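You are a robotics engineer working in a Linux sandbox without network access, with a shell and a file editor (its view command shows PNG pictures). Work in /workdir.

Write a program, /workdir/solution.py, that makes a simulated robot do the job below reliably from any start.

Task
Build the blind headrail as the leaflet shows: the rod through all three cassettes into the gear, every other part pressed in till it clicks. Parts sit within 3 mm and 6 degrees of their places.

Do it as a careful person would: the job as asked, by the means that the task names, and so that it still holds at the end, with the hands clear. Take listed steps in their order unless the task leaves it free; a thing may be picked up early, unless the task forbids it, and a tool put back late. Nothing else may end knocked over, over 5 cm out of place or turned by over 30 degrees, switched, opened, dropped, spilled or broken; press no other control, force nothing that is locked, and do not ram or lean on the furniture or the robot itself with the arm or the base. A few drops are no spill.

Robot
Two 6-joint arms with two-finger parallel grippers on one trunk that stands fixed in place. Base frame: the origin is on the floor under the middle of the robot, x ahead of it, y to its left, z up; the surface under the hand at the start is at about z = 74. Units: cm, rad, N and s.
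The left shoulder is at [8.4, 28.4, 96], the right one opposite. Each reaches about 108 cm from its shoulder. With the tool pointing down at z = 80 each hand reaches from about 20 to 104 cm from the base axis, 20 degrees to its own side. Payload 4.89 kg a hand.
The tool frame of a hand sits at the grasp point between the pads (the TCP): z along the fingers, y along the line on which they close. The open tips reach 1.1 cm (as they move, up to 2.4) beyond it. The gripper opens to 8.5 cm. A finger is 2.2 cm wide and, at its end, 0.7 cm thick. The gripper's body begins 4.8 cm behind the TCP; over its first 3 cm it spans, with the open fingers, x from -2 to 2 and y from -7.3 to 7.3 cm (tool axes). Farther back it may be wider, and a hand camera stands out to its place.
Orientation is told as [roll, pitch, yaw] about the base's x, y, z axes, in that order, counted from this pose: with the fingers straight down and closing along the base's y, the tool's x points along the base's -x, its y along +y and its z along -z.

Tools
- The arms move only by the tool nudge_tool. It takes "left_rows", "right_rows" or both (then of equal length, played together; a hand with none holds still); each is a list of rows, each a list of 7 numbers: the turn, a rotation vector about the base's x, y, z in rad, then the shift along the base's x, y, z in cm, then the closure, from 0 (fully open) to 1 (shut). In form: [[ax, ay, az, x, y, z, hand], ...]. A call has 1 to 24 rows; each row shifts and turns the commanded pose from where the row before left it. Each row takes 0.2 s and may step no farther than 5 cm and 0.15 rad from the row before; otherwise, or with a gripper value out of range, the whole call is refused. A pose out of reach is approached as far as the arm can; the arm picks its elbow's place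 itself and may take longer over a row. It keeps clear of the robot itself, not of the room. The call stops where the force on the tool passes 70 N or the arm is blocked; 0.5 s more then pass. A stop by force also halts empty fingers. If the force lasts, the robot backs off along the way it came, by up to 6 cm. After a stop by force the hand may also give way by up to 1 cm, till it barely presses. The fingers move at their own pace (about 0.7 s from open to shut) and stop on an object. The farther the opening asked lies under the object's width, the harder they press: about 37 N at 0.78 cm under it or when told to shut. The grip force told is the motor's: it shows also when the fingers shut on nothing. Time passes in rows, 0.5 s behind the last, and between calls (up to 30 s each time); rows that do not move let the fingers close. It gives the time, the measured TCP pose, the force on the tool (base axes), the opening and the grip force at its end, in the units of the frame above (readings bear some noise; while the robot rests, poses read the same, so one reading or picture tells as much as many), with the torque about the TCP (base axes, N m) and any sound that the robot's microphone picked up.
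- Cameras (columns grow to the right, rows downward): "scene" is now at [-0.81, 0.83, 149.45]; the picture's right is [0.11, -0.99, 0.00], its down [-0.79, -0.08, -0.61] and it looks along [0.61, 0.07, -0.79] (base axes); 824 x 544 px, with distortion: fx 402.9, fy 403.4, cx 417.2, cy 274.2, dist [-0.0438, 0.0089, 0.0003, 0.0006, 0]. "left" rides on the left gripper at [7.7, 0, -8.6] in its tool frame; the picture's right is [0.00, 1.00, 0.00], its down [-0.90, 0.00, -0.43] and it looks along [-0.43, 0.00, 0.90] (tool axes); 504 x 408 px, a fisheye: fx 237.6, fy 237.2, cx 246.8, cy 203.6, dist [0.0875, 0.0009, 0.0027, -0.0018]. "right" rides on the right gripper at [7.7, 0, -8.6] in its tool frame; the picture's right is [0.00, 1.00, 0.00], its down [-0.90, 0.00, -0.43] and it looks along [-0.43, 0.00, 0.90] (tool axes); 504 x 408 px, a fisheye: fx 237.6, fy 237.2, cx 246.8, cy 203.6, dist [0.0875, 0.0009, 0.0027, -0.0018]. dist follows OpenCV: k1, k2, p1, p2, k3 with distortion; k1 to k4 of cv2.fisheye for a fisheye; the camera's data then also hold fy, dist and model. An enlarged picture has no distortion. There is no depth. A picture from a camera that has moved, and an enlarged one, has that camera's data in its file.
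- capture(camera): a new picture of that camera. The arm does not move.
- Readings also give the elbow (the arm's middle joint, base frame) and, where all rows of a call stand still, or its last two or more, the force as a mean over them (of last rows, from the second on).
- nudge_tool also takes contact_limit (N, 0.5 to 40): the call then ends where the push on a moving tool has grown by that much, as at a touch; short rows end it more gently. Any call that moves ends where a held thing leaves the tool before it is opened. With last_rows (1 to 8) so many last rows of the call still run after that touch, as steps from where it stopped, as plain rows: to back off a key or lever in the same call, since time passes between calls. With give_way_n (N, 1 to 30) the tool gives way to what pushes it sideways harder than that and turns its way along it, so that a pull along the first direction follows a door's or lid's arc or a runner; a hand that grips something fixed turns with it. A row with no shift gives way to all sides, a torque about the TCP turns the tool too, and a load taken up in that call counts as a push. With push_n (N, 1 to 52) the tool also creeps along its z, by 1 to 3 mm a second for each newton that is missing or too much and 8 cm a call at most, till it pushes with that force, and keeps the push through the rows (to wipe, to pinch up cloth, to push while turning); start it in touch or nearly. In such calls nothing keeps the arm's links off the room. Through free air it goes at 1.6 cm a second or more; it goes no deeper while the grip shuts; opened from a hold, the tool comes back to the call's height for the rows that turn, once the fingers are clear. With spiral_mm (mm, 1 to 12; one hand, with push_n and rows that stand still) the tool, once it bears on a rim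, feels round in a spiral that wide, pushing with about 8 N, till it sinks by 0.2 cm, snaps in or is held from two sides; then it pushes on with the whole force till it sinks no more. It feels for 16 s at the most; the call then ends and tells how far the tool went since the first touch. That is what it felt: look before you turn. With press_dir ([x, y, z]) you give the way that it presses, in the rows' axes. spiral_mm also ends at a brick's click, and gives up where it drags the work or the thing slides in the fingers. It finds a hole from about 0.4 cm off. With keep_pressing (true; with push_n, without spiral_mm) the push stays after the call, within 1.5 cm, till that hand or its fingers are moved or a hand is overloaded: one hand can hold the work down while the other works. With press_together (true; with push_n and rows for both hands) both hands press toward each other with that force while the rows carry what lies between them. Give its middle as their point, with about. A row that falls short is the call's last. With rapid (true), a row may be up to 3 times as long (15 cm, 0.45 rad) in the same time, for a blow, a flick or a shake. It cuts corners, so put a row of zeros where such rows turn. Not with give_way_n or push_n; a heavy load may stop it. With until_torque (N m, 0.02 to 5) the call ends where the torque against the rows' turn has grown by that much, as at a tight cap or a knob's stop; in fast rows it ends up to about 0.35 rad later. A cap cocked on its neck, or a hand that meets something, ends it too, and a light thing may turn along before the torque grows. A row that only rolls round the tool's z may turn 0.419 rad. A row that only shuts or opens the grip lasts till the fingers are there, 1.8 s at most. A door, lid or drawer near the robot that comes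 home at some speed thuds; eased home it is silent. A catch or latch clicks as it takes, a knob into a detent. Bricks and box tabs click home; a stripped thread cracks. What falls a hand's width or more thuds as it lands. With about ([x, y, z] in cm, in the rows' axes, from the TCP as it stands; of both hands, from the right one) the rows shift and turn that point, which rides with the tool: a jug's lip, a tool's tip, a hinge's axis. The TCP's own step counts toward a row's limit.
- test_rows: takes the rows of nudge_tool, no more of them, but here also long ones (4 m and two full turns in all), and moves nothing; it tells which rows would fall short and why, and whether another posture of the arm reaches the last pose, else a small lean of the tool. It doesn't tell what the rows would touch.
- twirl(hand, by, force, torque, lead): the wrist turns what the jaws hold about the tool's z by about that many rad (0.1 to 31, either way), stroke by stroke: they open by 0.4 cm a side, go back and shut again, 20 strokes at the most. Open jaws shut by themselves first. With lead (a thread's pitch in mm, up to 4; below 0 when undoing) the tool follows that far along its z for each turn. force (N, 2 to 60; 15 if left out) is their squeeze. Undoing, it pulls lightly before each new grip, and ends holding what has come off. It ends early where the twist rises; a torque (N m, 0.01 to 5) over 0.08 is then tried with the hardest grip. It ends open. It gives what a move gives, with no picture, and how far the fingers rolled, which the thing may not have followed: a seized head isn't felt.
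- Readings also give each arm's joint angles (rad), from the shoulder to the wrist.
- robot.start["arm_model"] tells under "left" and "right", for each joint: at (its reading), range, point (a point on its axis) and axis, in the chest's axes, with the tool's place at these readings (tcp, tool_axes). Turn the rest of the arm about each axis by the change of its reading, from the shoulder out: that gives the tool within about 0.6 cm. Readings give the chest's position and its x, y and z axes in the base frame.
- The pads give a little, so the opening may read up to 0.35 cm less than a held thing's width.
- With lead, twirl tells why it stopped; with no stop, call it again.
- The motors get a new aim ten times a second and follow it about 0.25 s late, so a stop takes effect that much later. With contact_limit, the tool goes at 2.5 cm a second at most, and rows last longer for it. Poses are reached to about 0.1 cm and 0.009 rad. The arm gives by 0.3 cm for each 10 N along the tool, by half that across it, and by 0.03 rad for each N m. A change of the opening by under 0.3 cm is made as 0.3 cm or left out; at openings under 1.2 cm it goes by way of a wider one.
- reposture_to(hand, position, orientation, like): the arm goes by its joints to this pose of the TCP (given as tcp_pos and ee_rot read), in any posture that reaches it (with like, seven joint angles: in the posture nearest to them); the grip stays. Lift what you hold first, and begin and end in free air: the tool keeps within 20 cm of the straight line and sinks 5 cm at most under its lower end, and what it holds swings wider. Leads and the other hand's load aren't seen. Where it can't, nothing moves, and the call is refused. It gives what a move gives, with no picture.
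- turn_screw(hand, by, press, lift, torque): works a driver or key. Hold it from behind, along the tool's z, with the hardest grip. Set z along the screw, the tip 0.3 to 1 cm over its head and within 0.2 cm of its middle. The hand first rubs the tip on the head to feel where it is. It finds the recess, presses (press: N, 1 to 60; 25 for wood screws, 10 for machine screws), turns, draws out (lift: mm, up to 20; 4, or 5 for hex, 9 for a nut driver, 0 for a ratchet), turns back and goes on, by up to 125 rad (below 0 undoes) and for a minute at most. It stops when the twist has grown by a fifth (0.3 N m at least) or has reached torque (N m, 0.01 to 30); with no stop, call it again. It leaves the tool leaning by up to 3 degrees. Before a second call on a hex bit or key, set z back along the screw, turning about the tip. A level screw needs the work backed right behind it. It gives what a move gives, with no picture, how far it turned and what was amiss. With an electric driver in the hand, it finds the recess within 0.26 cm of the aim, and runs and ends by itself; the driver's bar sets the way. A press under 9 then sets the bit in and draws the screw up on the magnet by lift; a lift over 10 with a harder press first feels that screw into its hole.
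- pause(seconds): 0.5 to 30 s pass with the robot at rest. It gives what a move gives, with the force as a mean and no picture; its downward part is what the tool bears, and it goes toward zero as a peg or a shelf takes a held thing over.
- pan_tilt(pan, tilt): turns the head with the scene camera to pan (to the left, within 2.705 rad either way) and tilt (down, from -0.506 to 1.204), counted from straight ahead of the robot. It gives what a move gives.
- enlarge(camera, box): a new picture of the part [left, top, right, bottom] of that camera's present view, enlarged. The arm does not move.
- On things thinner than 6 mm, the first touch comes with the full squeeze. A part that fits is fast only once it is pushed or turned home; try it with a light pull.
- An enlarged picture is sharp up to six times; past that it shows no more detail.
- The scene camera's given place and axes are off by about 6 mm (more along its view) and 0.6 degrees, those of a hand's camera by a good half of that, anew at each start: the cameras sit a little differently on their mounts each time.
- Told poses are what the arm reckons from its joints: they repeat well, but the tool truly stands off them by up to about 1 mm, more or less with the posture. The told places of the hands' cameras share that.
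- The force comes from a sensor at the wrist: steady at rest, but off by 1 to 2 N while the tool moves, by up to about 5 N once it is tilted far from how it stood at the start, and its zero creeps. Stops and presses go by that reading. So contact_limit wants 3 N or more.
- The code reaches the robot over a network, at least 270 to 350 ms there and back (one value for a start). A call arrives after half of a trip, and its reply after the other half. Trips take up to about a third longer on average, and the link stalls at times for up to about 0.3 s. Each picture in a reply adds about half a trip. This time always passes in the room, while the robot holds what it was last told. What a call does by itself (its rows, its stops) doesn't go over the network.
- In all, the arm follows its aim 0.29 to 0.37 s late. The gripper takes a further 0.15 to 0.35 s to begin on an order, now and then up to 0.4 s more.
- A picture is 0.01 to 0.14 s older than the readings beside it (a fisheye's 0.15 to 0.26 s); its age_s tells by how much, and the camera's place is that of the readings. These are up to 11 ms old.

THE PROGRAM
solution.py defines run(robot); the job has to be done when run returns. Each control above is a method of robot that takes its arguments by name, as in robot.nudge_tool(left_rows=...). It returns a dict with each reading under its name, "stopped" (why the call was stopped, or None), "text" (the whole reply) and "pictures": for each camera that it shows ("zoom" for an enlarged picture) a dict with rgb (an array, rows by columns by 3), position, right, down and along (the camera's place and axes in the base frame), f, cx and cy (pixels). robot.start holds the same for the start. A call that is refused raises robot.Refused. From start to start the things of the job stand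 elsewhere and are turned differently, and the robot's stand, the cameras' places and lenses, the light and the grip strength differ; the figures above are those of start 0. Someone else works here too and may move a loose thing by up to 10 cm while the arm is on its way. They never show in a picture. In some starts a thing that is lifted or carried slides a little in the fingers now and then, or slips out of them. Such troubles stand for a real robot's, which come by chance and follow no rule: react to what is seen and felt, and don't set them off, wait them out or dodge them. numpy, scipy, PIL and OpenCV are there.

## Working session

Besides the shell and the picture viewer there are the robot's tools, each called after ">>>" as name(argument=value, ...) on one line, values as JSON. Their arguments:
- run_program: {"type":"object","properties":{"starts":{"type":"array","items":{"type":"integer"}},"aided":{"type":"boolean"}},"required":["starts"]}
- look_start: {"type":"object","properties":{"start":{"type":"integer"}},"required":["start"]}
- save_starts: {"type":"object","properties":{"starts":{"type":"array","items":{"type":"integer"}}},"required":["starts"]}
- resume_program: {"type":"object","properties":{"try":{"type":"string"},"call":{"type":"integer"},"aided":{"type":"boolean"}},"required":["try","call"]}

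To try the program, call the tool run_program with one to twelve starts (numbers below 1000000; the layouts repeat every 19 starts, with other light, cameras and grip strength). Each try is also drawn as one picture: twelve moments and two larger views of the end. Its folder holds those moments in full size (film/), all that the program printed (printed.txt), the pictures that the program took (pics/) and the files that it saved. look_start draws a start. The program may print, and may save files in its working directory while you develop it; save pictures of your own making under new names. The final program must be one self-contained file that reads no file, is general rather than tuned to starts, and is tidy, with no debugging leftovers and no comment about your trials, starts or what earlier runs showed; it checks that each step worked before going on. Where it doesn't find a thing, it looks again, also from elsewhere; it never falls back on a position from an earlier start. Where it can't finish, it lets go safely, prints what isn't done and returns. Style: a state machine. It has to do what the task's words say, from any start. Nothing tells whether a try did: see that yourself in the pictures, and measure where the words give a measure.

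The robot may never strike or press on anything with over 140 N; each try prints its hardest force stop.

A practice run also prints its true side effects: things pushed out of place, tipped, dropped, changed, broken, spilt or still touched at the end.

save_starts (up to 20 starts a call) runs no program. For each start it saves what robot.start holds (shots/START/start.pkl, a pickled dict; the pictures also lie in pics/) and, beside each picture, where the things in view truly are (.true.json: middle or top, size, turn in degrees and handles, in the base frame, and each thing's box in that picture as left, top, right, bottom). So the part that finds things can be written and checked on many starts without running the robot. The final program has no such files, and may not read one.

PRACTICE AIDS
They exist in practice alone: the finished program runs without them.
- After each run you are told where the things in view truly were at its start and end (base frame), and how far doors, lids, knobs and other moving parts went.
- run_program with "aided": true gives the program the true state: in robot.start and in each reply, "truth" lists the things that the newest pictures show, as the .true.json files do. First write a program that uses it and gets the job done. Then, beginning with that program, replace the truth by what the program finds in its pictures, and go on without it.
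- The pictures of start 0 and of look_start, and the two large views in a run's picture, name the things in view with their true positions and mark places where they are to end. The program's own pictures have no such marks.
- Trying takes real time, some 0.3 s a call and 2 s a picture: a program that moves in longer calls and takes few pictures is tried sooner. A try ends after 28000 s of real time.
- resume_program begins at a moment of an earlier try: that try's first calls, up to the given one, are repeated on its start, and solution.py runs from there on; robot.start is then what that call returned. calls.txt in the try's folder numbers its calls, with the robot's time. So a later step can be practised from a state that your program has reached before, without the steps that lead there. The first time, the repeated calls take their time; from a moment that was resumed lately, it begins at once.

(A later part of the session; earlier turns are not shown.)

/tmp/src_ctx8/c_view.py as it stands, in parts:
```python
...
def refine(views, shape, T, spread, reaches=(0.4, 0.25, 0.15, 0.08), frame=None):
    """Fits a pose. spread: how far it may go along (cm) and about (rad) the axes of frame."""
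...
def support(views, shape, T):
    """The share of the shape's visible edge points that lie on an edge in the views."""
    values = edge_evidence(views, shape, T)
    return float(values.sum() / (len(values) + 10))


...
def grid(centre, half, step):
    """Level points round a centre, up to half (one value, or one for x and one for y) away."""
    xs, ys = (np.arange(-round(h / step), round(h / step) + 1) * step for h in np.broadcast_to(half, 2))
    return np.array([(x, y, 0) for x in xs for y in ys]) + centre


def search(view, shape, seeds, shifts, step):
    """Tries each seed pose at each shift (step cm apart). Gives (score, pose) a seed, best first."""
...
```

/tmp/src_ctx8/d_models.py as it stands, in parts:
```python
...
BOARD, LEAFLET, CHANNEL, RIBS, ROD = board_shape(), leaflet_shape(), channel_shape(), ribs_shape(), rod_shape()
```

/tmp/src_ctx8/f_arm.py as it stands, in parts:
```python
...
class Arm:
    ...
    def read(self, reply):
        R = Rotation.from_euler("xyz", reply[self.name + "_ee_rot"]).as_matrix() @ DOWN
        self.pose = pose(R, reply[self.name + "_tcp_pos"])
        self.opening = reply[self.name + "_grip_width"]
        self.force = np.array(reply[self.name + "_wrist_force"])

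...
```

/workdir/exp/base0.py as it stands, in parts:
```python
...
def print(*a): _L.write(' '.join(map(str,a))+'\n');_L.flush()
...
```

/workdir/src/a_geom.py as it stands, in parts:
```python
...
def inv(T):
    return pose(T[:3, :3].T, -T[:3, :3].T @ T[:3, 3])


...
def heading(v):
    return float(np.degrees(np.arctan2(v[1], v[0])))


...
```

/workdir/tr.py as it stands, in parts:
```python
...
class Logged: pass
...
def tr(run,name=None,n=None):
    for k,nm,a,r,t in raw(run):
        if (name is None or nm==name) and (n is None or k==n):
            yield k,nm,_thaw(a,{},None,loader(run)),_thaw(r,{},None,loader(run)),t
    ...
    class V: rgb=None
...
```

View /tmp/a.png

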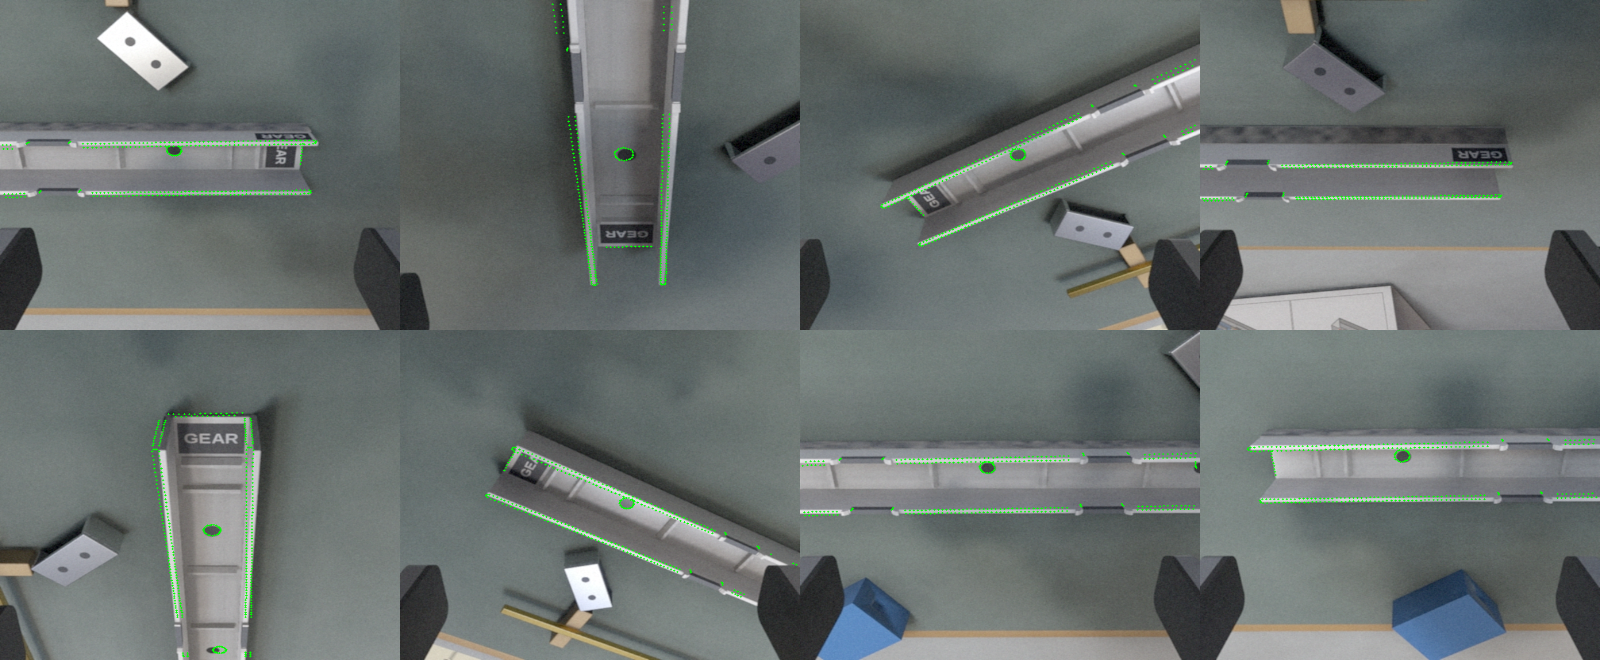

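```bash
cd /workdir && wc -l src/*.py && cat /tmp/t41.py
```

```text
   128 src/a_geom.py
    76 src/b_shape.py
   274 src/c_view.py
   166 src/d_models.py
   140 src/e_hand.py
   228 src/f_arm.py
   474 src/g_find.py
   255 src/h_bench.py
   860 src/j_job.py
     2 src/z_run.py
  2603 total
exec(open('/workdir/tr.py').read())
run='029_start206'
k,nm,a,r,t=next(tr(run,'adjust'));V=a[0];ims=[]
for v in V:
    v.pose=v.told@r[0];im=bright(v.rgb).copy()
    for u in v.edges(CHANNEL,r[1][0])[1]: cv2.circle(im,tuple(int(c) for c in u),1,(0,255,0),-1)
    ims.append(cv2.resize(im,(400,330)))
show(ims,4)
```

```bash
cd /workdir && cat src/c_view.py && cat tr.py && cat build.sh
```

```text
# ----------------------------------------------------------------------------------------------
# Pictures, and fitting a shape's edges to them.
# ----------------------------------------------------------------------------------------------

DIRECTIONS = 8


def camera_pose(picture):
    axes = np.column_stack([picture[k] for k in ("right", "down", "along")])
    return pose(Rotation.from_matrix(axes).as_matrix(), picture["position"])


def sample(image, uv):
    uv = uv.astype(np.float32)
    flat = uv.reshape(-1, uv.shape[-2], 2)
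    values = cv2.remap(image, flat[..., 0], flat[..., 1], cv2.INTER_LINEAR)
    return values.reshape(uv.shape[:-1] + image.shape[2:])


def smoothed(rgb):
    return cv2.GaussianBlur(rgb.astype(np.float32), (0, 0), 1.1)


class View:
    """An enlarged (pinhole) picture. blinds are (pose, boxes) of things that hide others."""

    def __init__(self, picture, correction, blinds=()):
        self.rgb = np.asarray(picture["rgb"])[..., :3]
        self.told = camera_pose(picture)
        self.pose = self.told @ correction
        self.f = picture["f"]
        self.centre = np.array([picture["cx"], picture["cy"]]) - 0.5
        self.size = np.array(self.rgb.shape[1::-1])
        self.blinds = list(blinds)
        self.smooth = smoothed(self.rgb)
        level = np.sqrt(cv2.GaussianBlur(self.smooth.mean(2), (0, 0), 8) + 10)[..., None]
        self.gradient = [cv2.Sobel(self.smooth, cv2.CV_32F, *d) / level for d in ((1, 0), (0, 1))]
        self.noise = max(float(np.median(np.linalg.norm(self.gradient[0], axis=2))), 0.35)
        self.maps = {}

    @property
    def eye(self):
        return self.pose[:3, 3]

    def project(self, points, camera=None):
        q = apply(inv(self.pose if camera is None else camera), points)
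        return self.centre + self.f * q[..., :2] / np.maximum(q[..., 2:], 1e-3)

    def rays(self, uv):
        xy = (np.asarray(uv, float) - self.centre) / self.f
        return np.concatenate([xy, np.ones_like(xy[..., :1])], -1) @ self.pose[:3, :3].T

    def on_plane(self, uv, z):
        rays = self.rays(uv)
        return self.eye + rays * ((z - self.eye[2]) / rays[..., 2:])

    def scale(self, point):
        """Pixels per cm at a point."""
        return self.f / max((point - self.eye) @ self.pose[:3, 2], 1.0)

    def shows(self, points, border=3):
        uv = self.project(points)
        free = ((uv > border) & (uv < self.size - 1 - border)).all(-1)
        for T, boxes in self.blinds:
            free &= ~hidden_by(apply(inv(T), self.eye), apply(inv(T), points), boxes, 0.0)
        return free

    def edges(self, shape, T, border=3):
        """The visible edge points of a shape: own coordinates, pixels and normals in the picture."""
        points, tangents = shape.seen_from(apply(inv(T), self.eye))
        free = self.shows(apply(T, points), border)
        points, tangents = points[free], tangents[free]
        uv = self.project(apply(T, points))
        along = unit(self.project(apply(T, points + 0.02 * tangents)) - uv)
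        return points, uv, along[:, ::-1] * (1, -1)

    def contrast(self, uv, normals, offsets):
        """How strong an edge of the right direction is, in units of the noise, beside each point."""
        along = normals[:, ::-1] * (1, -1)
        line = uv[:, None] + offsets[None, :, None] * normals[:, None]
        gx, gy = (sum(sample(g, line + step * along[:, None]) for step in (-2.5, 0, 2.5))
                  for g in self.gradient)
        right, wrong = (np.linalg.norm(gx * d[:, None, :1] + gy * d[:, None, 1:], axis=2)
                        for d in (normals, along))
        return np.maximum(right - 1.5 * np.maximum(wrong - 3 * self.noise, 0), 0) / (3 * self.noise)

    def edge_maps(self, shrink):
        """For each of the edge directions, a smaller picture of where such an edge is near."""
        if shrink not in self.maps:
            small = cv2.GaussianBlur(self.rgb.astype(np.float32), (0, 0), 0.8 * shrink)
            small = np.sqrt(cv2.resize(small, None, fx=1 / shrink, fy=1 / shrink) + 10)
            gx, gy = (cv2.Sobel(small, cv2.CV_32F, *d) for d in ((1, 0), (0, 1)))
            across = [np.linalg.norm(float(np.cos(a)) * gx + float(np.sin(a)) * gy, axis=2)
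                      for a in np.arange(DIRECTIONS) * np.pi / DIRECTIONS]
            noise = max(float(np.median(across[0])), 0.1)
            disc = cv2.getStructuringElement(cv2.MORPH_ELLIPSE, (3, 3))
            maps = []
            for k, c in enumerate(across):
                pure = (c ** 2 / (c ** 2 + across[k - DIRECTIONS // 2] ** 2 + 1e-9)) ** 4
                sharp = np.maximum(c - 0.8 * cv2.GaussianBlur(c, (0, 0), 3), 0) / noise
                maps.append(cv2.GaussianBlur(cv2.dilate(evidence(sharp) * pure, disc), (0, 0), 0.8))
            self.maps[shrink] = np.pad(maps, ((0, 0), (0, 1), (0, 1)), constant_values=0.2)
        return self.maps[shrink]

    def colours(self):
        """Pictures of how strongly each point has a colour, against the picture's usual tint."""
        logs = np.log(self.smooth + 8)
        logs -= np.median((logs - logs.mean(2, keepdims=True))[::4, ::4], axis=(0, 1))
        r, g, b = np.moveaxis(logs, 2, 0)
        yellow = 2 * g - r - b
        return {"blue": np.minimum(b - r - 0.1, 1.5 * (b - g)),
                "red": r - np.maximum(g, b) - np.maximum(g - b, 0),
                "brass": np.minimum(yellow - cv2.blur(yellow, (31, 31)) + 0.2, g - b - 0.05)}


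@dataclass
class Matches:
    """Edge points of a shape, and the lines on which a view shows them."""
    view: View
    points: np.ndarray
    uv: np.ndarray
    normals: np.ndarray
    weights: np.ndarray

    def misses(self, T, camera=None):
        return ((self.view.project(apply(T, self.points), camera) - self.uv) * self.normals).sum(1)


def evidence(contrast):
    """From 0 for noise to 1 for a clear edge."""
    return contrast ** 2 / (contrast ** 2 + 9.0)


def match(view, shape, T, reach):
    """Finds for each edge point the best edge within reach (cm)."""
    points, uv, normals = view.edges(shape, T)
    if len(points) < 4:
        return None
    half = int(np.clip(reach * view.scale(apply(T, points.mean(0))), 2, 30)) + 1
    offsets = np.arange(-half, half + 1.0)
    contrast = view.contrast(uv, normals, offsets)
    inner = contrast[:, 1:-1]
    peaks = (inner >= contrast[:, :-2]) & (inner > contrast[:, 2:])
    merit = peaks * evidence(inner) * inner ** 0.2 * np.exp(-0.9 * (offsets[1:-1] / half) ** 2)
    rows, best = np.arange(len(uv)), merit.argmax(1)
    a, b, c = (contrast[rows, best + k] for k in range(3))
    found = offsets[best + 1] + np.clip((a - c) / np.minimum(2 * (a - 2 * b + c), -1e-6), -0.5, 0.5)
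    return Matches(view, points, uv + found[:, None] * normals, normals,
                   evidence(b) * peaks[rows, best])


def refine(views, shape, T, spread, reaches=(0.4, 0.25, 0.15, 0.08), frame=None):
    """Fits a pose. spread: how far it may go along (cm) and about (rad) the axes of frame."""
    axes = np.eye(3) if frame is None else frame[:3, :3]
    spread = np.asarray(spread, float)

    def moved(v):
        v = v * spread
        return pose(cv2.Rodrigues(axes @ v[3:])[0] @ T[:3, :3], T[:3, 3] + axes @ v[:3])

    v = np.zeros(6)
    for reach in reaches:
        found = [m for m in (match(view, shape, moved(v), reach) for view in views) if m]
        if not found:
            break
        soft = np.concatenate([np.full(len(m.uv), max(0.7, reach * m.view.scale(T[:3, 3]) / 4))
                               for m in found])
        weights = np.concatenate([m.weights for m in found]) / soft ** 2 / 4

        def misses(v):
            at = moved(v)
            return np.concatenate([m.misses(at) for m in found])

        now = misses(v)
        slope = np.column_stack([(misses(v + 1e-2 * e) - now) / 1e-2 for e in np.eye(6)])
        step = np.zeros(6)
        for _ in range(4):
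            w = weights / (1 + ((now + slope @ step) / soft) ** 2) ** 2
            step = -np.linalg.solve((slope.T * w) @ slope + np.eye(6), (slope.T * w) @ now + v)
        v = v + step
    return moved(v)


def edge_evidence(views, shape, T):
    """For each visible edge point of the shape, how clearly the views show an edge there."""
    values = [np.zeros(0)]
    for view in views:
        points, uv, normals = view.edges(shape, T)
        if len(uv) >= 4:
            step = max(1.0, 0.03 * view.scale(apply(T, points.mean(0))))
            contrast = view.contrast(uv, normals, step * np.array([-1.0, 0, 1, -2, 2, -4, 4]))
            on, near, beside = contrast[:, :3].max(1), contrast[:, 3:5].max(1), contrast[:, 5:].min(1)
            values.append(evidence(np.maximum(on - beside, 0)) * (on >= 0.7 * near))
    return np.concatenate(values)


def support(views, shape, T):
    """The share of the shape's visible edge points that lie on an edge in the views."""
    values = edge_evidence(views, shape, T)
    return float(values.sum() / (len(values) + 10))


def merit(views, shape, T):
    """How much of the views a pose explains, less what it claims in vain."""
    return float((edge_evidence(views, shape, T) - 0.4).sum())


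def grid(centre, half, step):
    """Level points round a centre, up to half (one value, or one for x and one for y) away."""
    xs, ys = (np.arange(-round(h / step), round(h / step) + 1) * step for h in np.broadcast_to(half, 2))
    return np.array([(x, y, 0) for x in xs for y in ys]) + centre


def search(view, shape, seeds, shifts, step):
    """Tries each seed pose at each shift (step cm apart). Gives (score, pose) a seed, best first."""
    scale = view.scale(view.on_plane(view.size / 2, seeds[0][2, 3]))
    shrink = int(np.clip(round(scale * step / 2.2), 1, 8))
    maps = view.edge_maps(shrink)
    limit = np.array(maps.shape[:0:-1]) - 1
    to_camera = inv(view.pose)
    moves = (shifts @ to_camera[:3, :3].T).astype(np.float32)
    beyond = np.abs(shifts).max() * scale
    found = []
    for T in seeds:
        points, _, normals = view.edges(shape, T, -beyond)
        every = len(points) // 100 + 1
        points, normals = points[::every], normals[::every]
        bins = np.rint(np.arctan2(normals[:, 1], normals[:, 0]) * DIRECTIONS / np.pi).astype(int)
        q = apply(to_camera @ T, points).astype(np.float32)
        gain = np.float32(view.f / shrink) / np.maximum(moves[:, 2:] + q[:, 2], 1)
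        u, v = (np.clip((moves[:, k:k + 1] + q[:, k]) * gain + np.float32((view.centre[k] + 0.5) / shrink + 1),
                        0, limit[k] + 1).astype(np.int32) - 1 for k in (0, 1))
        scores = maps[bins % DIRECTIONS, v, u].sum(1) / (len(points) + 5)
        found.append((float(scores.max()), shifted(T, shifts[scores.argmax()])))
    return sorted(found, key=lambda item: -item[0])


def adjust(views, things, spread, reaches):
    """Fits a camera's error together with the poses of things: (shape, pose, spread) each.

    Gives the camera's correction and the poses; the views are corrected too."""
    first = inv(views[0].told) @ views[0].pose
    scale = np.concatenate([spread] + [s for _, _, s in things])

    def unpack(v):
        steps = [twist(step) for step in (v * scale).reshape(-1, 6)]
        return first @ steps[0], [T @ step for (_, T, _), step in zip(things, steps[1:])]

    v = np.zeros(len(scale))
    for reach, slack in reaches:
        correction, poses = unpack(v)
        found = []
        for view, (k, (shape, _, _)) in itertools.product(views, enumerate(things)):
            view.pose, T = view.told @ correction, poses[k]
            if slack:
                shifts = grid(np.zeros(3), slack, reach)
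                T = refine([view], shape, search(view, shape, [T], shifts, reach)[0][1],
                           [0.3, 0.3, 0.3, 0.01, 0.01, 0.01], (reach, reach))
            found += [(k, m) for m in [match(view, shape, T, reach)] if m]

        def misses(v):
            correction, poses = unpack(v)
            return np.concatenate([m.misses(poses[k], m.view.told @ correction) * np.sqrt(m.weights)
                                   for k, m in found] + [v, v])

        v = least_squares(misses, v, loss="soft_l1", max_nfev=30).x
    correction, poses = unpack(v)
    for view in views:
        view.pose = view.told @ correction
    return correction, poses


# dev: load traces.  tr(run) -> list of (n,name,args,result,truth) with views rebuilt
exec(open('/workdir/dev.py').read())
import pickle as _pk
class Logged: pass
exec(open('/workdir/exp/thaw.py').read())
def picfile(run,n):
    d='/workdir/runs/%s'%run
    if run not in _PICS:
        ns=[int(l.split(']')[0][4:]) for l in open(d+'/out.txt') if l.startswith('   [') and '] enlarge' in l]
        fs=sorted(glob.glob(d+'/pics/*zoom.png'),key=lambda f:int(os.path.basename(f).split('_')[0]))
        _PICS[run]=dict(zip(ns[::-1],fs[::-1]))
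    return _PICS[run][n]
_PICS={}
def loader(run):
    def load(o):
        _,n,told,P,f,c,bl,tool=o
        pic=dict(rgb=cv2.imread(picfile(run,n))[...,::-1].copy(),right=told[:3,0],down=told[:3,1],along=told[:3,2],position=told[:3,3],f=f,cx=c[0]+.5,cy=c[1]+.5)
        v=View(pic,np.eye(4),bl);v.pose=P;v.tool=tool;v.n=n;return v
    return load
def raw(run,name='trace.pkl'):
    f=open('/workdir/runs/%s/%s'%(run,name),'rb')
    while True:
        try: yield _pk.load(f)
        except (EOFError,_pk.UnpicklingError): return
def tr(run,name=None,n=None):
    for k,nm,a,r,t in raw(run):
        if (name is None or nm==name) and (n is None or k==n):
            yield k,nm,_thaw(a,{},None,loader(run)),_thaw(r,{},None,loader(run)),t
def ck(run,n,state=None):
    for k,s,j in raw(run,'ck.pkl'):
        if k==n and state in (None,s): return _thaw(j,{},None,loader(run))
def bright(rgb,g=0.7): return ((np.asarray(rgb,np.float32)/255)**g*255).astype(np.uint8)
def zoomed(v,s,poses,size=600,half=3.,g=.55):
    uv=v.project(poses[0][:3,3]).astype(int);h=int(half*v.scale(poses[0][:3,3]));z=size/(2*h)
    im=cv2.resize(cv2.getRectSubPix(bright(v.rgb,g),(2*h,2*h),tuple(map(float,uv))),(size,size),interpolation=cv2.INTER_CUBIC)
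    for T,c in zip(poses,((0,255,0),(255,255,0),(0,255,255))):
        for u in v.edges(s,T)[1]: cv2.circle(im,tuple(int(16*c) for c in ((u-uv)*z+size/2-.5)),18,c,-1,cv2.LINE_AA,4)
    return im
def kind_of(s): return min(KINDS,key=lambda k:abs(np.subtract(k.shape.solid[0],s.solid[0])).sum())

def nopics(o):
    class V: rgb=None
    return V
def ck0(run,n,state=None):
    for k,s,j in raw(run,'ck.pkl'):
        if k==n and state in (None,s): return _thaw(j,{},None,nopics)
def cks(run,state):
    return [_thaw(j,{},None,nopics) for k,s,j in raw(run,'ck.pkl') if s==state]
#!/bin/bash
# build.sh            : final file
# build.sh dev [RESUME-expr] [STOP-expr] : dev build with logger, traces and checkpoints
cd /workdir
if [ "$1" = dev ]; then { cat src/[a-y]_*.py exp/logger.py exp/full.py; [ -n "$4" ] && cat $4; echo "$5"; echo "RESUME=${2:-None}"; echo "STOP=${3:-None}"; } > solution.py
elif [ -n "$1" ]; then cat src/[a-y]_*.py exp/logger.py $1 > solution.py; else cat src/[a-z]_*.py > solution.py; fi
python3 -m py_compile solution.py
```

```bash
cd /workdir && sed -n 1,330p src/j_job.py
```

```text
# ----------------------------------------------------------------------------------------------
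# The job, as a state machine. Each state is a method that returns the next state.
# ----------------------------------------------------------------------------------------------

State = enum.Enum("State", """FIND_BENCH CALIBRATE SURVEY FOLLOW_LEAD SWEEP CHOOSE
                              INSPECT PICK SET_DOWN INSERT LOWER PRESS REGRIP
                              INSPECT_ROD PICK_ROD HOLD_CHANNEL FEED_ROD PUSH_ROD
                              CHECK RECOVER PUT_BACK GIVE_UP DONE""")

STEPS = ([(GEAR, GEAR_SEAT)] + [(CASSETTE, x) for x in CASSETTE_SEATS] + [(ROD, None), (PLUG, PLUG_SEAT)]
         + [(CLIP, x) for x in CLIP_SEATS])
HEAD_POSES = ((0.0, 0.88), (0.25, 0.8), (-0.25, 0.8))
CALIBRATION_VIEWS = ((13, 0, 0), (13, 90, 15), (13, 150, 0), (13, 0, 25), (13, -90, 15), (13, -150, 0),
                     (1, 0, 0), (-11, 0, 0))
CAMERA_SPREAD, SCENE_SPREAD = [0.4] * 3 + [0.007] * 3, [0.6] * 3 + [0.01] * 3
HAND_BOX = ((-6.0, -7.5, -24.0), (11.0, 7.5, 2.5))
ROD_OVERHANG, ROD_START, FEED_END = 20.0, 15.3, 19.5
ROD_TIP_THREADED, ROD_LAST_STRETCH, ROD_TAIL_HOME = 1.3, 19.5, 15.65
FEED_NUDGES = ((0, 0), (0, 0.22), (0, -0.22), (0.2, 0), (-0.2, 0), (0, 0.42), (0, -0.42))
MAX_PRESS, TEST_PULL, SAFE_FROM_EDGE = 56.0, 1.2, -4.5
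MAX_TROUBLES, MAX_STATES = 12, 130
FAILED_FITS = (ArithmeticError, ValueError, cv2.error)


class Job:
    def __init__(self, robot):
        self.head, self.bench = Head(robot), Bench()
        self.arms = [Arm(robot, "left"), Arm(robot, "right")]
        self.steps, self.mounted, self.doubted = list(STEPS), [], []
        self.calibrated, self.last_survey, self.leads = False, None, []
        self.arm = self.holder = self.part = self.grasp = self.top = self.hold = self.taken_at = None
        self.aside = self.in_seat = False
        self.troubles = self.states = self.skips = 0

    def run(self, state=State.FIND_BENCH):
        while state is not State.DONE:
            self.states += 1
            if state is not State.GIVE_UP and (self.troubles > MAX_TROUBLES or self.states > MAX_STATES):
                state = State.GIVE_UP
            try:
                state = getattr(self, state.name.lower())()
            except (Trouble, self.head.robot.Refused, *FAILED_FITS) as trouble:
                print(f"{state.name}: {trouble}")
                self.troubles += 1
                state = State.DONE if state is State.GIVE_UP else State.RECOVER

    # Helpers for all states.

    def finish_step(self):
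        self.steps.pop(0)
        self.part, self.leads, self.troubles, self.states = None, [], 0, 0
        return State.SURVEY if self.steps else State.CHECK

    def nearest_arms(self, place):
        return sorted(self.arms, key=lambda arm: abs(arm.linkage.base[1] - place[1]))

    def obstacles(self, arm, without=None):
        return self.bench.obstacles(without) + [Obstacle(other.pose, HAND_BOX, 0.5)
                                                for other in self.arms if other is not arm]

    def park(self, arms):
        for arm in arms:
            for _ in range(4):
                if distance(arm.pose, arm.home) < 1 or arm.travel(arm.home, self.obstacles(arm)):
                    break
                homeward = unit((arm.home - arm.aim)[:3, 3] * (1, 1, 0))
                arm.move(shifted(arm.aim, 4 * (Z + homeward)), 0.5, contact_limit=5)
            else:
                raise Trouble(f"the {arm.name} hand finds no way back")

    def bring(self, arm, goal, then=(), without=None):
        """Takes a hand to a pose, the other one out of its way if that is free. False if it can't."""
        if arm.room(goal, self.bench.obstacles(without)) < 0.3:
            return False
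        self.park(a for a in self.arms if a not in (arm, self.holder) and not len(a.load))
        return arm.travel(goal, self.obstacles(arm, without), then)

    def peer_at(self, arm, place, yaw, lean, away):
        """Brings a hand's camera to look at a place. False if it can't."""
        goal = arm.vantage(place, yaw, lean, away)
        return arm.room(goal, self.bench.obstacles()) > 1.5 and self.bring(arm, goal)

    def round_rail(self, x, reach, top=WALL_TOP):
        """Points round a stretch of the channel."""
        return apply(self.bench.channel, corners(((x - reach, -3.0, 0), (x + reach, 3.0, top))))

    def measure_channel(self, view):
        """The channel's pose as a close view shows it."""
        channel = find_rail(view, self.bench.rail, self.bench.channel)
        if channel is None:
            raise Trouble("the channel isn't where it was")
        self.bench.channel = self.bench.level(channel)
        return channel

    def check_grip(self):
        if not self.arm.grips or self.arm.opening > self.grasp.width + 0.3:
            raise Trouble(f"the {self.arm.name} hand doesn't hold what it should")

    def look_at_part(self, arm, T):
        """An enlarged picture of the chosen part, which should be at T."""
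        half = self.part.kind.half + 1
        return arm.look(apply(T, corners((-half, half))))

    def measure_hold(self):
        """Looks how the part sits in the hand now."""
        arm, kind = self.arm, self.part.kind
        self.check_grip()
        view = self.look_at_part(arm, arm.pose @ self.hold)
        T = find_held(view, kind.shape, view.tool @ self.hold)
        if support([view], kind.shape, T) < 0.35:
            raise Trouble(f"the {kind.name} doesn't show in the hand")
        self.hold, self.part.pose = inv(view.tool) @ T, T
        arm.carry(kind.box, self.hold)

    # Getting to know the bench.

    def find_bench(self):
        bench = self.bench
        self.park(self.arms)
        for pan, tilt in HEAD_POSES:
            self.head.turn_to(pan, tilt)
            view = self.head.overview()
            board = find_board(view)
            channel = None if board is None else find_channel(view, CHANNEL, board, 30)
            if channel is not None:
                bench.board, bench.leaflet = board, find_leaflet(view, board)
                bench.channel = bench.level(channel)
                return State.CALIBRATE
        raise Trouble("the board with the channel doesn't show")

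    def calibrate(self):
        """Each hand looks at the channel from all round and along it; that also sets the cameras right."""
        bench, found, darkness = self.bench, [], {}
        for arm, end in zip(self.arms, (-1, 1)):
            views = []
            for x, yaw, lean in CALIBRATION_VIEWS:
                if self.peer_at(arm, apply(bench.channel, (x * end, 0, 1.5)), yaw, lean, 23):
                    views.append(arm.look(self.round_rail(x * end, 9)))
            if len(views) < 4:
                raise Trouble(f"the {arm.name} hand can't get round the channel")
            arm.correction, (channel,) = adjust(
                views, [(CHANNEL, bench.channel, [2, 2, 0.05, 0.001, 0.001, 0.03])], CAMERA_SPREAD,
                [(0.25, 3.0), (0.15, 0.9), (0.1, 0), (0.06, 0)])
            if min(support([view], CHANNEL, channel) for view in views) < 0.55:
                raise Trouble("the pictures of the channel don't agree")
            bench.channel = bench.level(channel)
            found.append(channel)
            darkness[end] = floor_darkness(views, channel, end)
        if distance(*found) > 0.7:
            raise Trouble("the channel has moved")
        bench.channel = bench.level(pose(unit(found[0][:3, :3] + found[1][:3, :3]), (found[0] + found[1])[:3, 3] / 2))
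        if darkness[1] > darkness[-1]:
            bench.channel = turned(bench.channel, Z, 180)

        self.park(self.arms)
        views = self.head.tiles(bench.board)
        self.head.correction, (bench.board, channel) = adjust(
            views, [(BOARD, bench.board, [1.5, 1.5, 0.01, 1e-4, 1e-4, 0.02]),
                    (CHANNEL, bench.channel, [0.05, 0.05, 0.01, 1e-4, 1e-4, 1e-3])], SCENE_SPREAD,
            [(0.25, 3.5), (0.15, 0.6), (0.12, 0)])
        if support(views, CHANNEL, channel) < 0.35:
            raise Trouble("the channel has moved")
        self.calibrated = True
        return State.SURVEY

    def missing_kinds(self):
        return [kind for kind in KINDS if sum(k is kind for k, _ in self.steps)
                > sum(p.kind is kind for p in self.bench.loose)]

    def hands(self):
        return [(arm.pose, HAND_BOX) for arm in self.arms]

    def add_parts(self, views, masked, least_score=0.2, any_side=False):
        """Looks for the parts that are unaccounted for. any_side: a clip may have fallen over."""
        bench = self.bench
        found = find_parts(views, bench.board, masked, self.missing_kinds(), any_side)
        for part in found:
            part.score -= 0.15 * sum(overlap(part, other) for other in self.doubted)
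        for part in sorted(found, key=lambda p: -p.score):
            if (part.score > least_score and part.kind in self.missing_kinds()
                    and not any(overlap(part, other) for other in bench.loose)):
                bench.loose.append(part)

    def survey(self):
        """With both hands out of the way, brings the knowledge of the bench up to date."""
        bench = self.bench
        self.park(self.arms)
        overview, views = self.head.overview(), self.head.tiles(bench.board)
        if support([overview], LEAFLET, bench.leaflet) < 0.7:
            bench.leaflet = find_leaflet(overview, bench.board)
        poses = [bench.channel, find_channel(overview, bench.rail, bench.channel, 30)]
        poses = [refine(views, bench.rail, T, ON_BOARD, (0.3, 0.2, 0.12)) for T in poses if T is not None]
        channel = max(poses, key=lambda T: merit(views, bench.rail, T))
        before, threaded = bench.channel, self.in_seat and self.steps[0][0] is ROD
        if distance(channel, before) > 0.4 or turn_between(channel, before) > 1:
            bench.channel = bench.level(channel)
        for view in views:
            view.blinds = bench.blinds()
        if threaded:
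            bench.rod = bench.channel @ inv(before) @ bench.rod
        elif (ROD, None) in self.steps:
            bench.rod = find_rod(views, bench.board)
        bench.loose = [part for part in bench.loose if still_there(views, part)]
        if self.in_seat:
            return State.HOLD_CHANNEL if threaded else State.PRESS
        known = bench.movables() + self.hands()
        if self.last_survey and self.missing_kinds():
            earlier, gone = self.last_survey
            self.leads = (changes(earlier, views, bench.board, gone, known)[:4] + self.leads)[:6]
        if self.missing_kinds():
            self.add_parts(views, bench.known() + self.hands(), 0.75 if self.leads else 0.2)
        self.last_survey = [view.rgb for view in views], bench.movables()
        return State.CHOOSE

    def follow_lead(self):
        """Looks closely at a place where the scene has changed since a part went missing."""
        for kind in self.missing_kinds():
            part = Part(kind, pose(None, self.leads[0]), 0.0)
            if self.examine(part, 1.5) and not any(overlap(part, other) for other in self.bench.loose):
                self.bench.loose.append(part)
                break
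        self.leads.pop(0)
        if self.leads or not self.missing_kinds():
            return State.CHOOSE
        self.last_survey = None
        return State.SURVEY

    def sweep(self):
        """Looks along the channel and all over the table with the hands' cameras for what is needed next."""
        bench, kind = self.bench, self.steps[0][0]
        sights = [(apply(bench.channel, x * X), -25, 28) for x in (0, -13, 13)]
        sights += [(apply(bench.board, (x, y, 0)), 0, 36) for x in range(-50, 51, 25) for y in (-6, 16, 38)]
        for place, lean, away in sights:
            arm = self.nearest_arms(place)[0]
            if self.peer_at(arm, place, heading(place * (0, 1, 0) + (60, 0, 0)), lean, away):
                view = arm.look(place + away / 2 * corners(((-1, -1, 0), (1, 1, 0))))
                view.blinds += bench.blinds()
                if kind is ROD:
                    bench.rod = find_rod([view], bench.board)
                else:
                    self.add_parts([view], bench.known(), any_side=lean != 0 or self.troubles > 3)
            if bench.rod is not None if kind is ROD else any(p.kind is kind for p in bench.loose):
                return State.CHOOSE
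        raise Trouble(f"the {name_of(kind)} doesn't show anywhere")

    def choose(self):
        """Decides what to take next: a part that is in the way, or else what the step needs."""
        bench = self.bench
        kind, seat = self.steps[0]
        bench.unclear = list(self.leads) if self.missing_kinds() else []
        if bench.unclear:
            return State.FOLLOW_LEAD
        zones = [Obstacle(bench.channel, box) for box in OVER_CHANNEL]
        if kind is ROD and bench.rod is not None:
            zones += [Obstacle(bench.channel, ROD_RUN_UP), Obstacle(bench.rod, ((-6, -2.5, -2), (6, 2.5, 4)))]
        parts = [p for p in bench.loose if clearance(placed(p.pose, spheres_in(p.kind.box, 1, 0)), zones) < 0.1]
        parts = parts or [p for p in bench.loose if p.kind is kind]
        if not parts:
            return State.INSPECT_ROD if kind is ROD and bench.rod is not None else State.SWEEP
        near = apply(bench.channel, (seat or 0) * X)
        self.part = min(parts, key=lambda p: (not p.sure, np.linalg.norm(p.place - near)))
        self.aside = self.part.kind is not kind
        return State.PICK if self.part.sure else State.INSPECT

    # Handling the parts.

    def examine(self, part, doubt=0.0):
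        """Looks at a part from several sides till it is clear how it lies. False if it isn't there.

        doubt: how much farther than usual it may be from its place."""
        bench, kind, place = self.bench, part.kind, part.place
        level = part.pose[:3, 2] if abs(part.up @ Z) < 0.5 else part.pose[:3, 0]
        yaws = sorted(((heading(level) + a + 180) % 360 - 180 for a in (45, 135, 225, 315)), key=abs)
        sights = [(yaw, 20, 19) for yaw in yaws] + [(yaw, 0, 22) for yaw in yaws + [0]]
        if kind is PLUG or doubt:
            sights.insert(0 if doubt else 1, (0, -25, 18))
        possible = functools.partial(bench.could_rest, part)
        views, poses, best, fit = [], [], None, 0.0
        for arm, (yaw, lean, away) in itertools.product(self.nearest_arms(place), sights):
            if not any(self.peer_at(arm, place, yaw, lean, away + more) for more in (0, 5)):
                continue
            views.append(arm.look(place + corners(cube(np.linalg.norm(kind.half) + 0.3 + doubt))))
            views[-1].blinds += bench.blinds()
            poses = fit_part(views, kind, poses, place, 2.25 + doubt, bench.board, possible)
            fit = support(views, kind.shape, poses[0]) if poses else 0.0
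            if fit > 0.5:
                best, sureness = way_up(views, kind, poses[0])
                if fit > 0.8 or len(views) > 1:
                    place = best[:3, 3]
                if sureness > 20 and len(views) >= (2 if fit > 0.7 else 4) or len(views) == 5:
                    break
            elif len(views) >= (3 if poses else 2):
                break
        if fit < 0.57:
            return False
        part.pose, part.sure = settle(views[-1], kind, best, bench.floor_under(best)), True
        return True

    def inspect(self):
        if self.examine(self.part):
            return State.PICK
        self.bench.loose.remove(self.part)
        self.doubted.append(self.part)
        raise Trouble(f"no {self.part.kind.name} shows where one was seen")

    def fitters(self):
        """The arms that could take the chosen part to its seat, the one nearest to the part first."""
        arms = self.nearest_arms(self.part.place)
        if self.aside:
            return arms
        seat = (self.bench.channel @ self.seat()[0])[:3, 3]
        return [arm for arm in arms if arm.linkage.covers(seat)] or self.nearest_arms(seat)[:1]

    def pick(self):
        bench, part, kind = self.bench, self.part, self.part.kind
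        options = picks(bench, self.nearest_arms(part.place), self.fitters(), part, self.aside)
        tried = list(itertools.islice(options, self.skips))
        for arm, grasp, top in itertools.chain(options, tried):
            at = part.pose @ grasp.tool
            if self.bring(arm, backed_off(at), [at]):
                break
        else:
            return self.make_room()
        gap = min(arm.room(at, bench.obstacles(part), grasp.opening), USUAL_GAP)
        arm.set_opening(grasp.opening)
        view = self.look_at_part(arm, part.pose)
        view.blinds += bench.blinds()
        T = find_again(view, kind.shape, part.pose, 1.5, 18, [0.5, 0.5, 0.1, 0.03, 0.03, 0.1])
        T = settle(view, kind, T, bench.floor_under(T))
        if support([view], kind.shape, T) < 0.45 or distance(T, part.pose) > 1.0:
```

```bash
cd /workdir && cat > /tmp/t42.py <<'EOF'
exec(open('/workdir/tr.py').read())
import sys,time
np.set_printoptions(precision=3,suppress=True,linewidth=160)
run='029_start206'
k,nm,a,r,t=next(tr(run,'adjust'));V=a[0]
print(type(t), t if not isinstance(t,list) else [ (x.get('name'),x.get('middle'),x.get('turn')) for x in t][:20])
T0=a[1][0][1]
print('init',T0[:3,3],heading(T0[:3,0]))
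print('res',r[1][0][:3,3],heading(r[1][0][:3,0]))
print('corr0',(inv(V[0].told)@V[0].pose)[:3,3])
for v in V:
    shifts=grid(np.zeros(3),3.0,0.25)
    s,T=search(v,CHANNEL,[T0],shifts,0.25)[0]
    T2=refine([v],CHANNEL,T,[0.3, 0.3, 0.3, 0.01, 0.01, 0.01], (0.25, 0.25))
    print(round(s,2),T[:3,3],T2[:3,3],round(heading(T2[:3,0]),2),round(support([v],CHANNEL,T2),2))
EOF
python3 /tmp/t42.py; head -c 1500 runs/029_start206/out.txt; ls runs/029_start206
```

```text
<class 'list'> [('drive rod', None, None), ('winder gear', None, None), ('cord cassette', None, None), ('cord cassette', None, None), ('cord cassette', None, None), ('end plug', None, None), ('mounting clip', None, None), ('mounting clip', None, None), ('headrail work board', None, None), ('headrail channel', None, None), ('headrail leaflet', None, None)]
init [57.409  2.631 74.9  ] -86.46190725955469
res [56.263  2.936 74.637] -90.28028629370708
corr0 [0. 0. 0.]
0.65 [56.909  2.881 74.9  ] [56.784  2.894 74.875] -86.85 0.56
0.68 [57.159  2.631 74.9  ] [57.041  2.636 74.927] -86.87 0.5
0.57 [57.409  2.881 74.9  ] [57.373  2.895 74.923] -86.53 0.43
0.72 [56.659  2.881 74.9  ] [56.599  2.923 74.762] -86.9 0.76
0.56 [57.159  3.131 74.9  ] [57.122  3.15  74.885] -86.58 0.49
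0.61 [57.159  3.131 74.9  ] [57.173  3.121 75.001] -86.76 0.5
0.52 [56.159  2.881 74.9  ] [56.097  2.891 74.958] -86.7 0.44
0.63 [55.159  2.881 74.9  ] [55.176  2.848 74.93 ] -86.4 0.45
== FIND_BENCH call 0 t 0 real 0 gear 
   [2] t=3.0 l 9  [41.98, 46.99, 104.0] [-0.002, -0.004, -0.002] F [0.5, -0.4, -0.2] w 8.51 g 0.1  
   [4] t=6.1 r 9  [41.97, -46.96, 103.91] [0.0, 0.0, 0.0] F [-0.2, 0.8, -0.5] w 8.51 g 0.0  
   [5] pan_tilt  []
   [6] capture scene 
   [7] enlarge scene 
== CALIBRATE call 7 t 7.5 real 8 gear 
   [9] t=13.5 l 12  [54.61, 15.52, 88.6] [-0.002, -0.002, -0.002] F [0.2, 0.6, -0.2] w 8.51 g 0.0  
   [10] enlarge left 
   [12] t=18.2 l 14  [56.59, 10.45, 87.73] [0.0, -0.26, 1.565] F [-0.7, 0.8, 0.1] w 8.51 g 0.1  
   [13] enlarge left 
   [15] t=22.0 l 10  [58.32, 14.58, 88.66] [-0.003, -0.002, 2.62] F [-0.4, -0.4, -0.4] w 8.51 g 0.0  
   [16] enlarge left 
   [18] t=28.5 l 23  [49.71, 15.42, 86.63] [-0.003, -0.438, 0.002] F [0.6, -0.2, 1.0] w 8.51 g 0.0  
   [19] enlarge left 
   [21] t=33.4 l 15  [56.56, 20.61, 87.62] [-0.005, -0.265, -1.569] F [0.1, -0.6, -0.5] w 8.51 g 0.0  
   [22] enlarge left 
   [24] t=37.3 l 10  [58.28, 16.63, 88.52] [-0.002, -0.007, -2.62] F [-0.2, 0.6, -0.6] w 8.51 g 0.1  
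   [25] enlarge left 
   [27] t=43.5 l 22  [55.35, 3.59, 88.51] [-0.002, 0.0, -0.005] F [-0.1, 0.6, -0.3] w 8.51 g 0.1  
   [28] enlarge left 
   [30] t=46.4 l 5  [56.07, -8.38, 88.53] [-0.002, 0.002, -0.005] F [0.2, 0.2, -0.4] w 8.51 g 0.1  
   [31] enlarge left 
  > adjust 0.6s yaw -90.28 cor [0.885 0.197 0.351] [ 0.297 -2.062  1.286] sup [0.72, 0.6, 0.68, 0.81, 0.54, 0.7, 0.73, 0.71] TRUE d=[-0.04 -0.06 -0.26] yaw -90.0 tilt 0
PRINT CALIBRATE: calls.txt
ck.pkl
film
film.png
out.txt
pics
printed.txt
solution.py
trace.pkl
```

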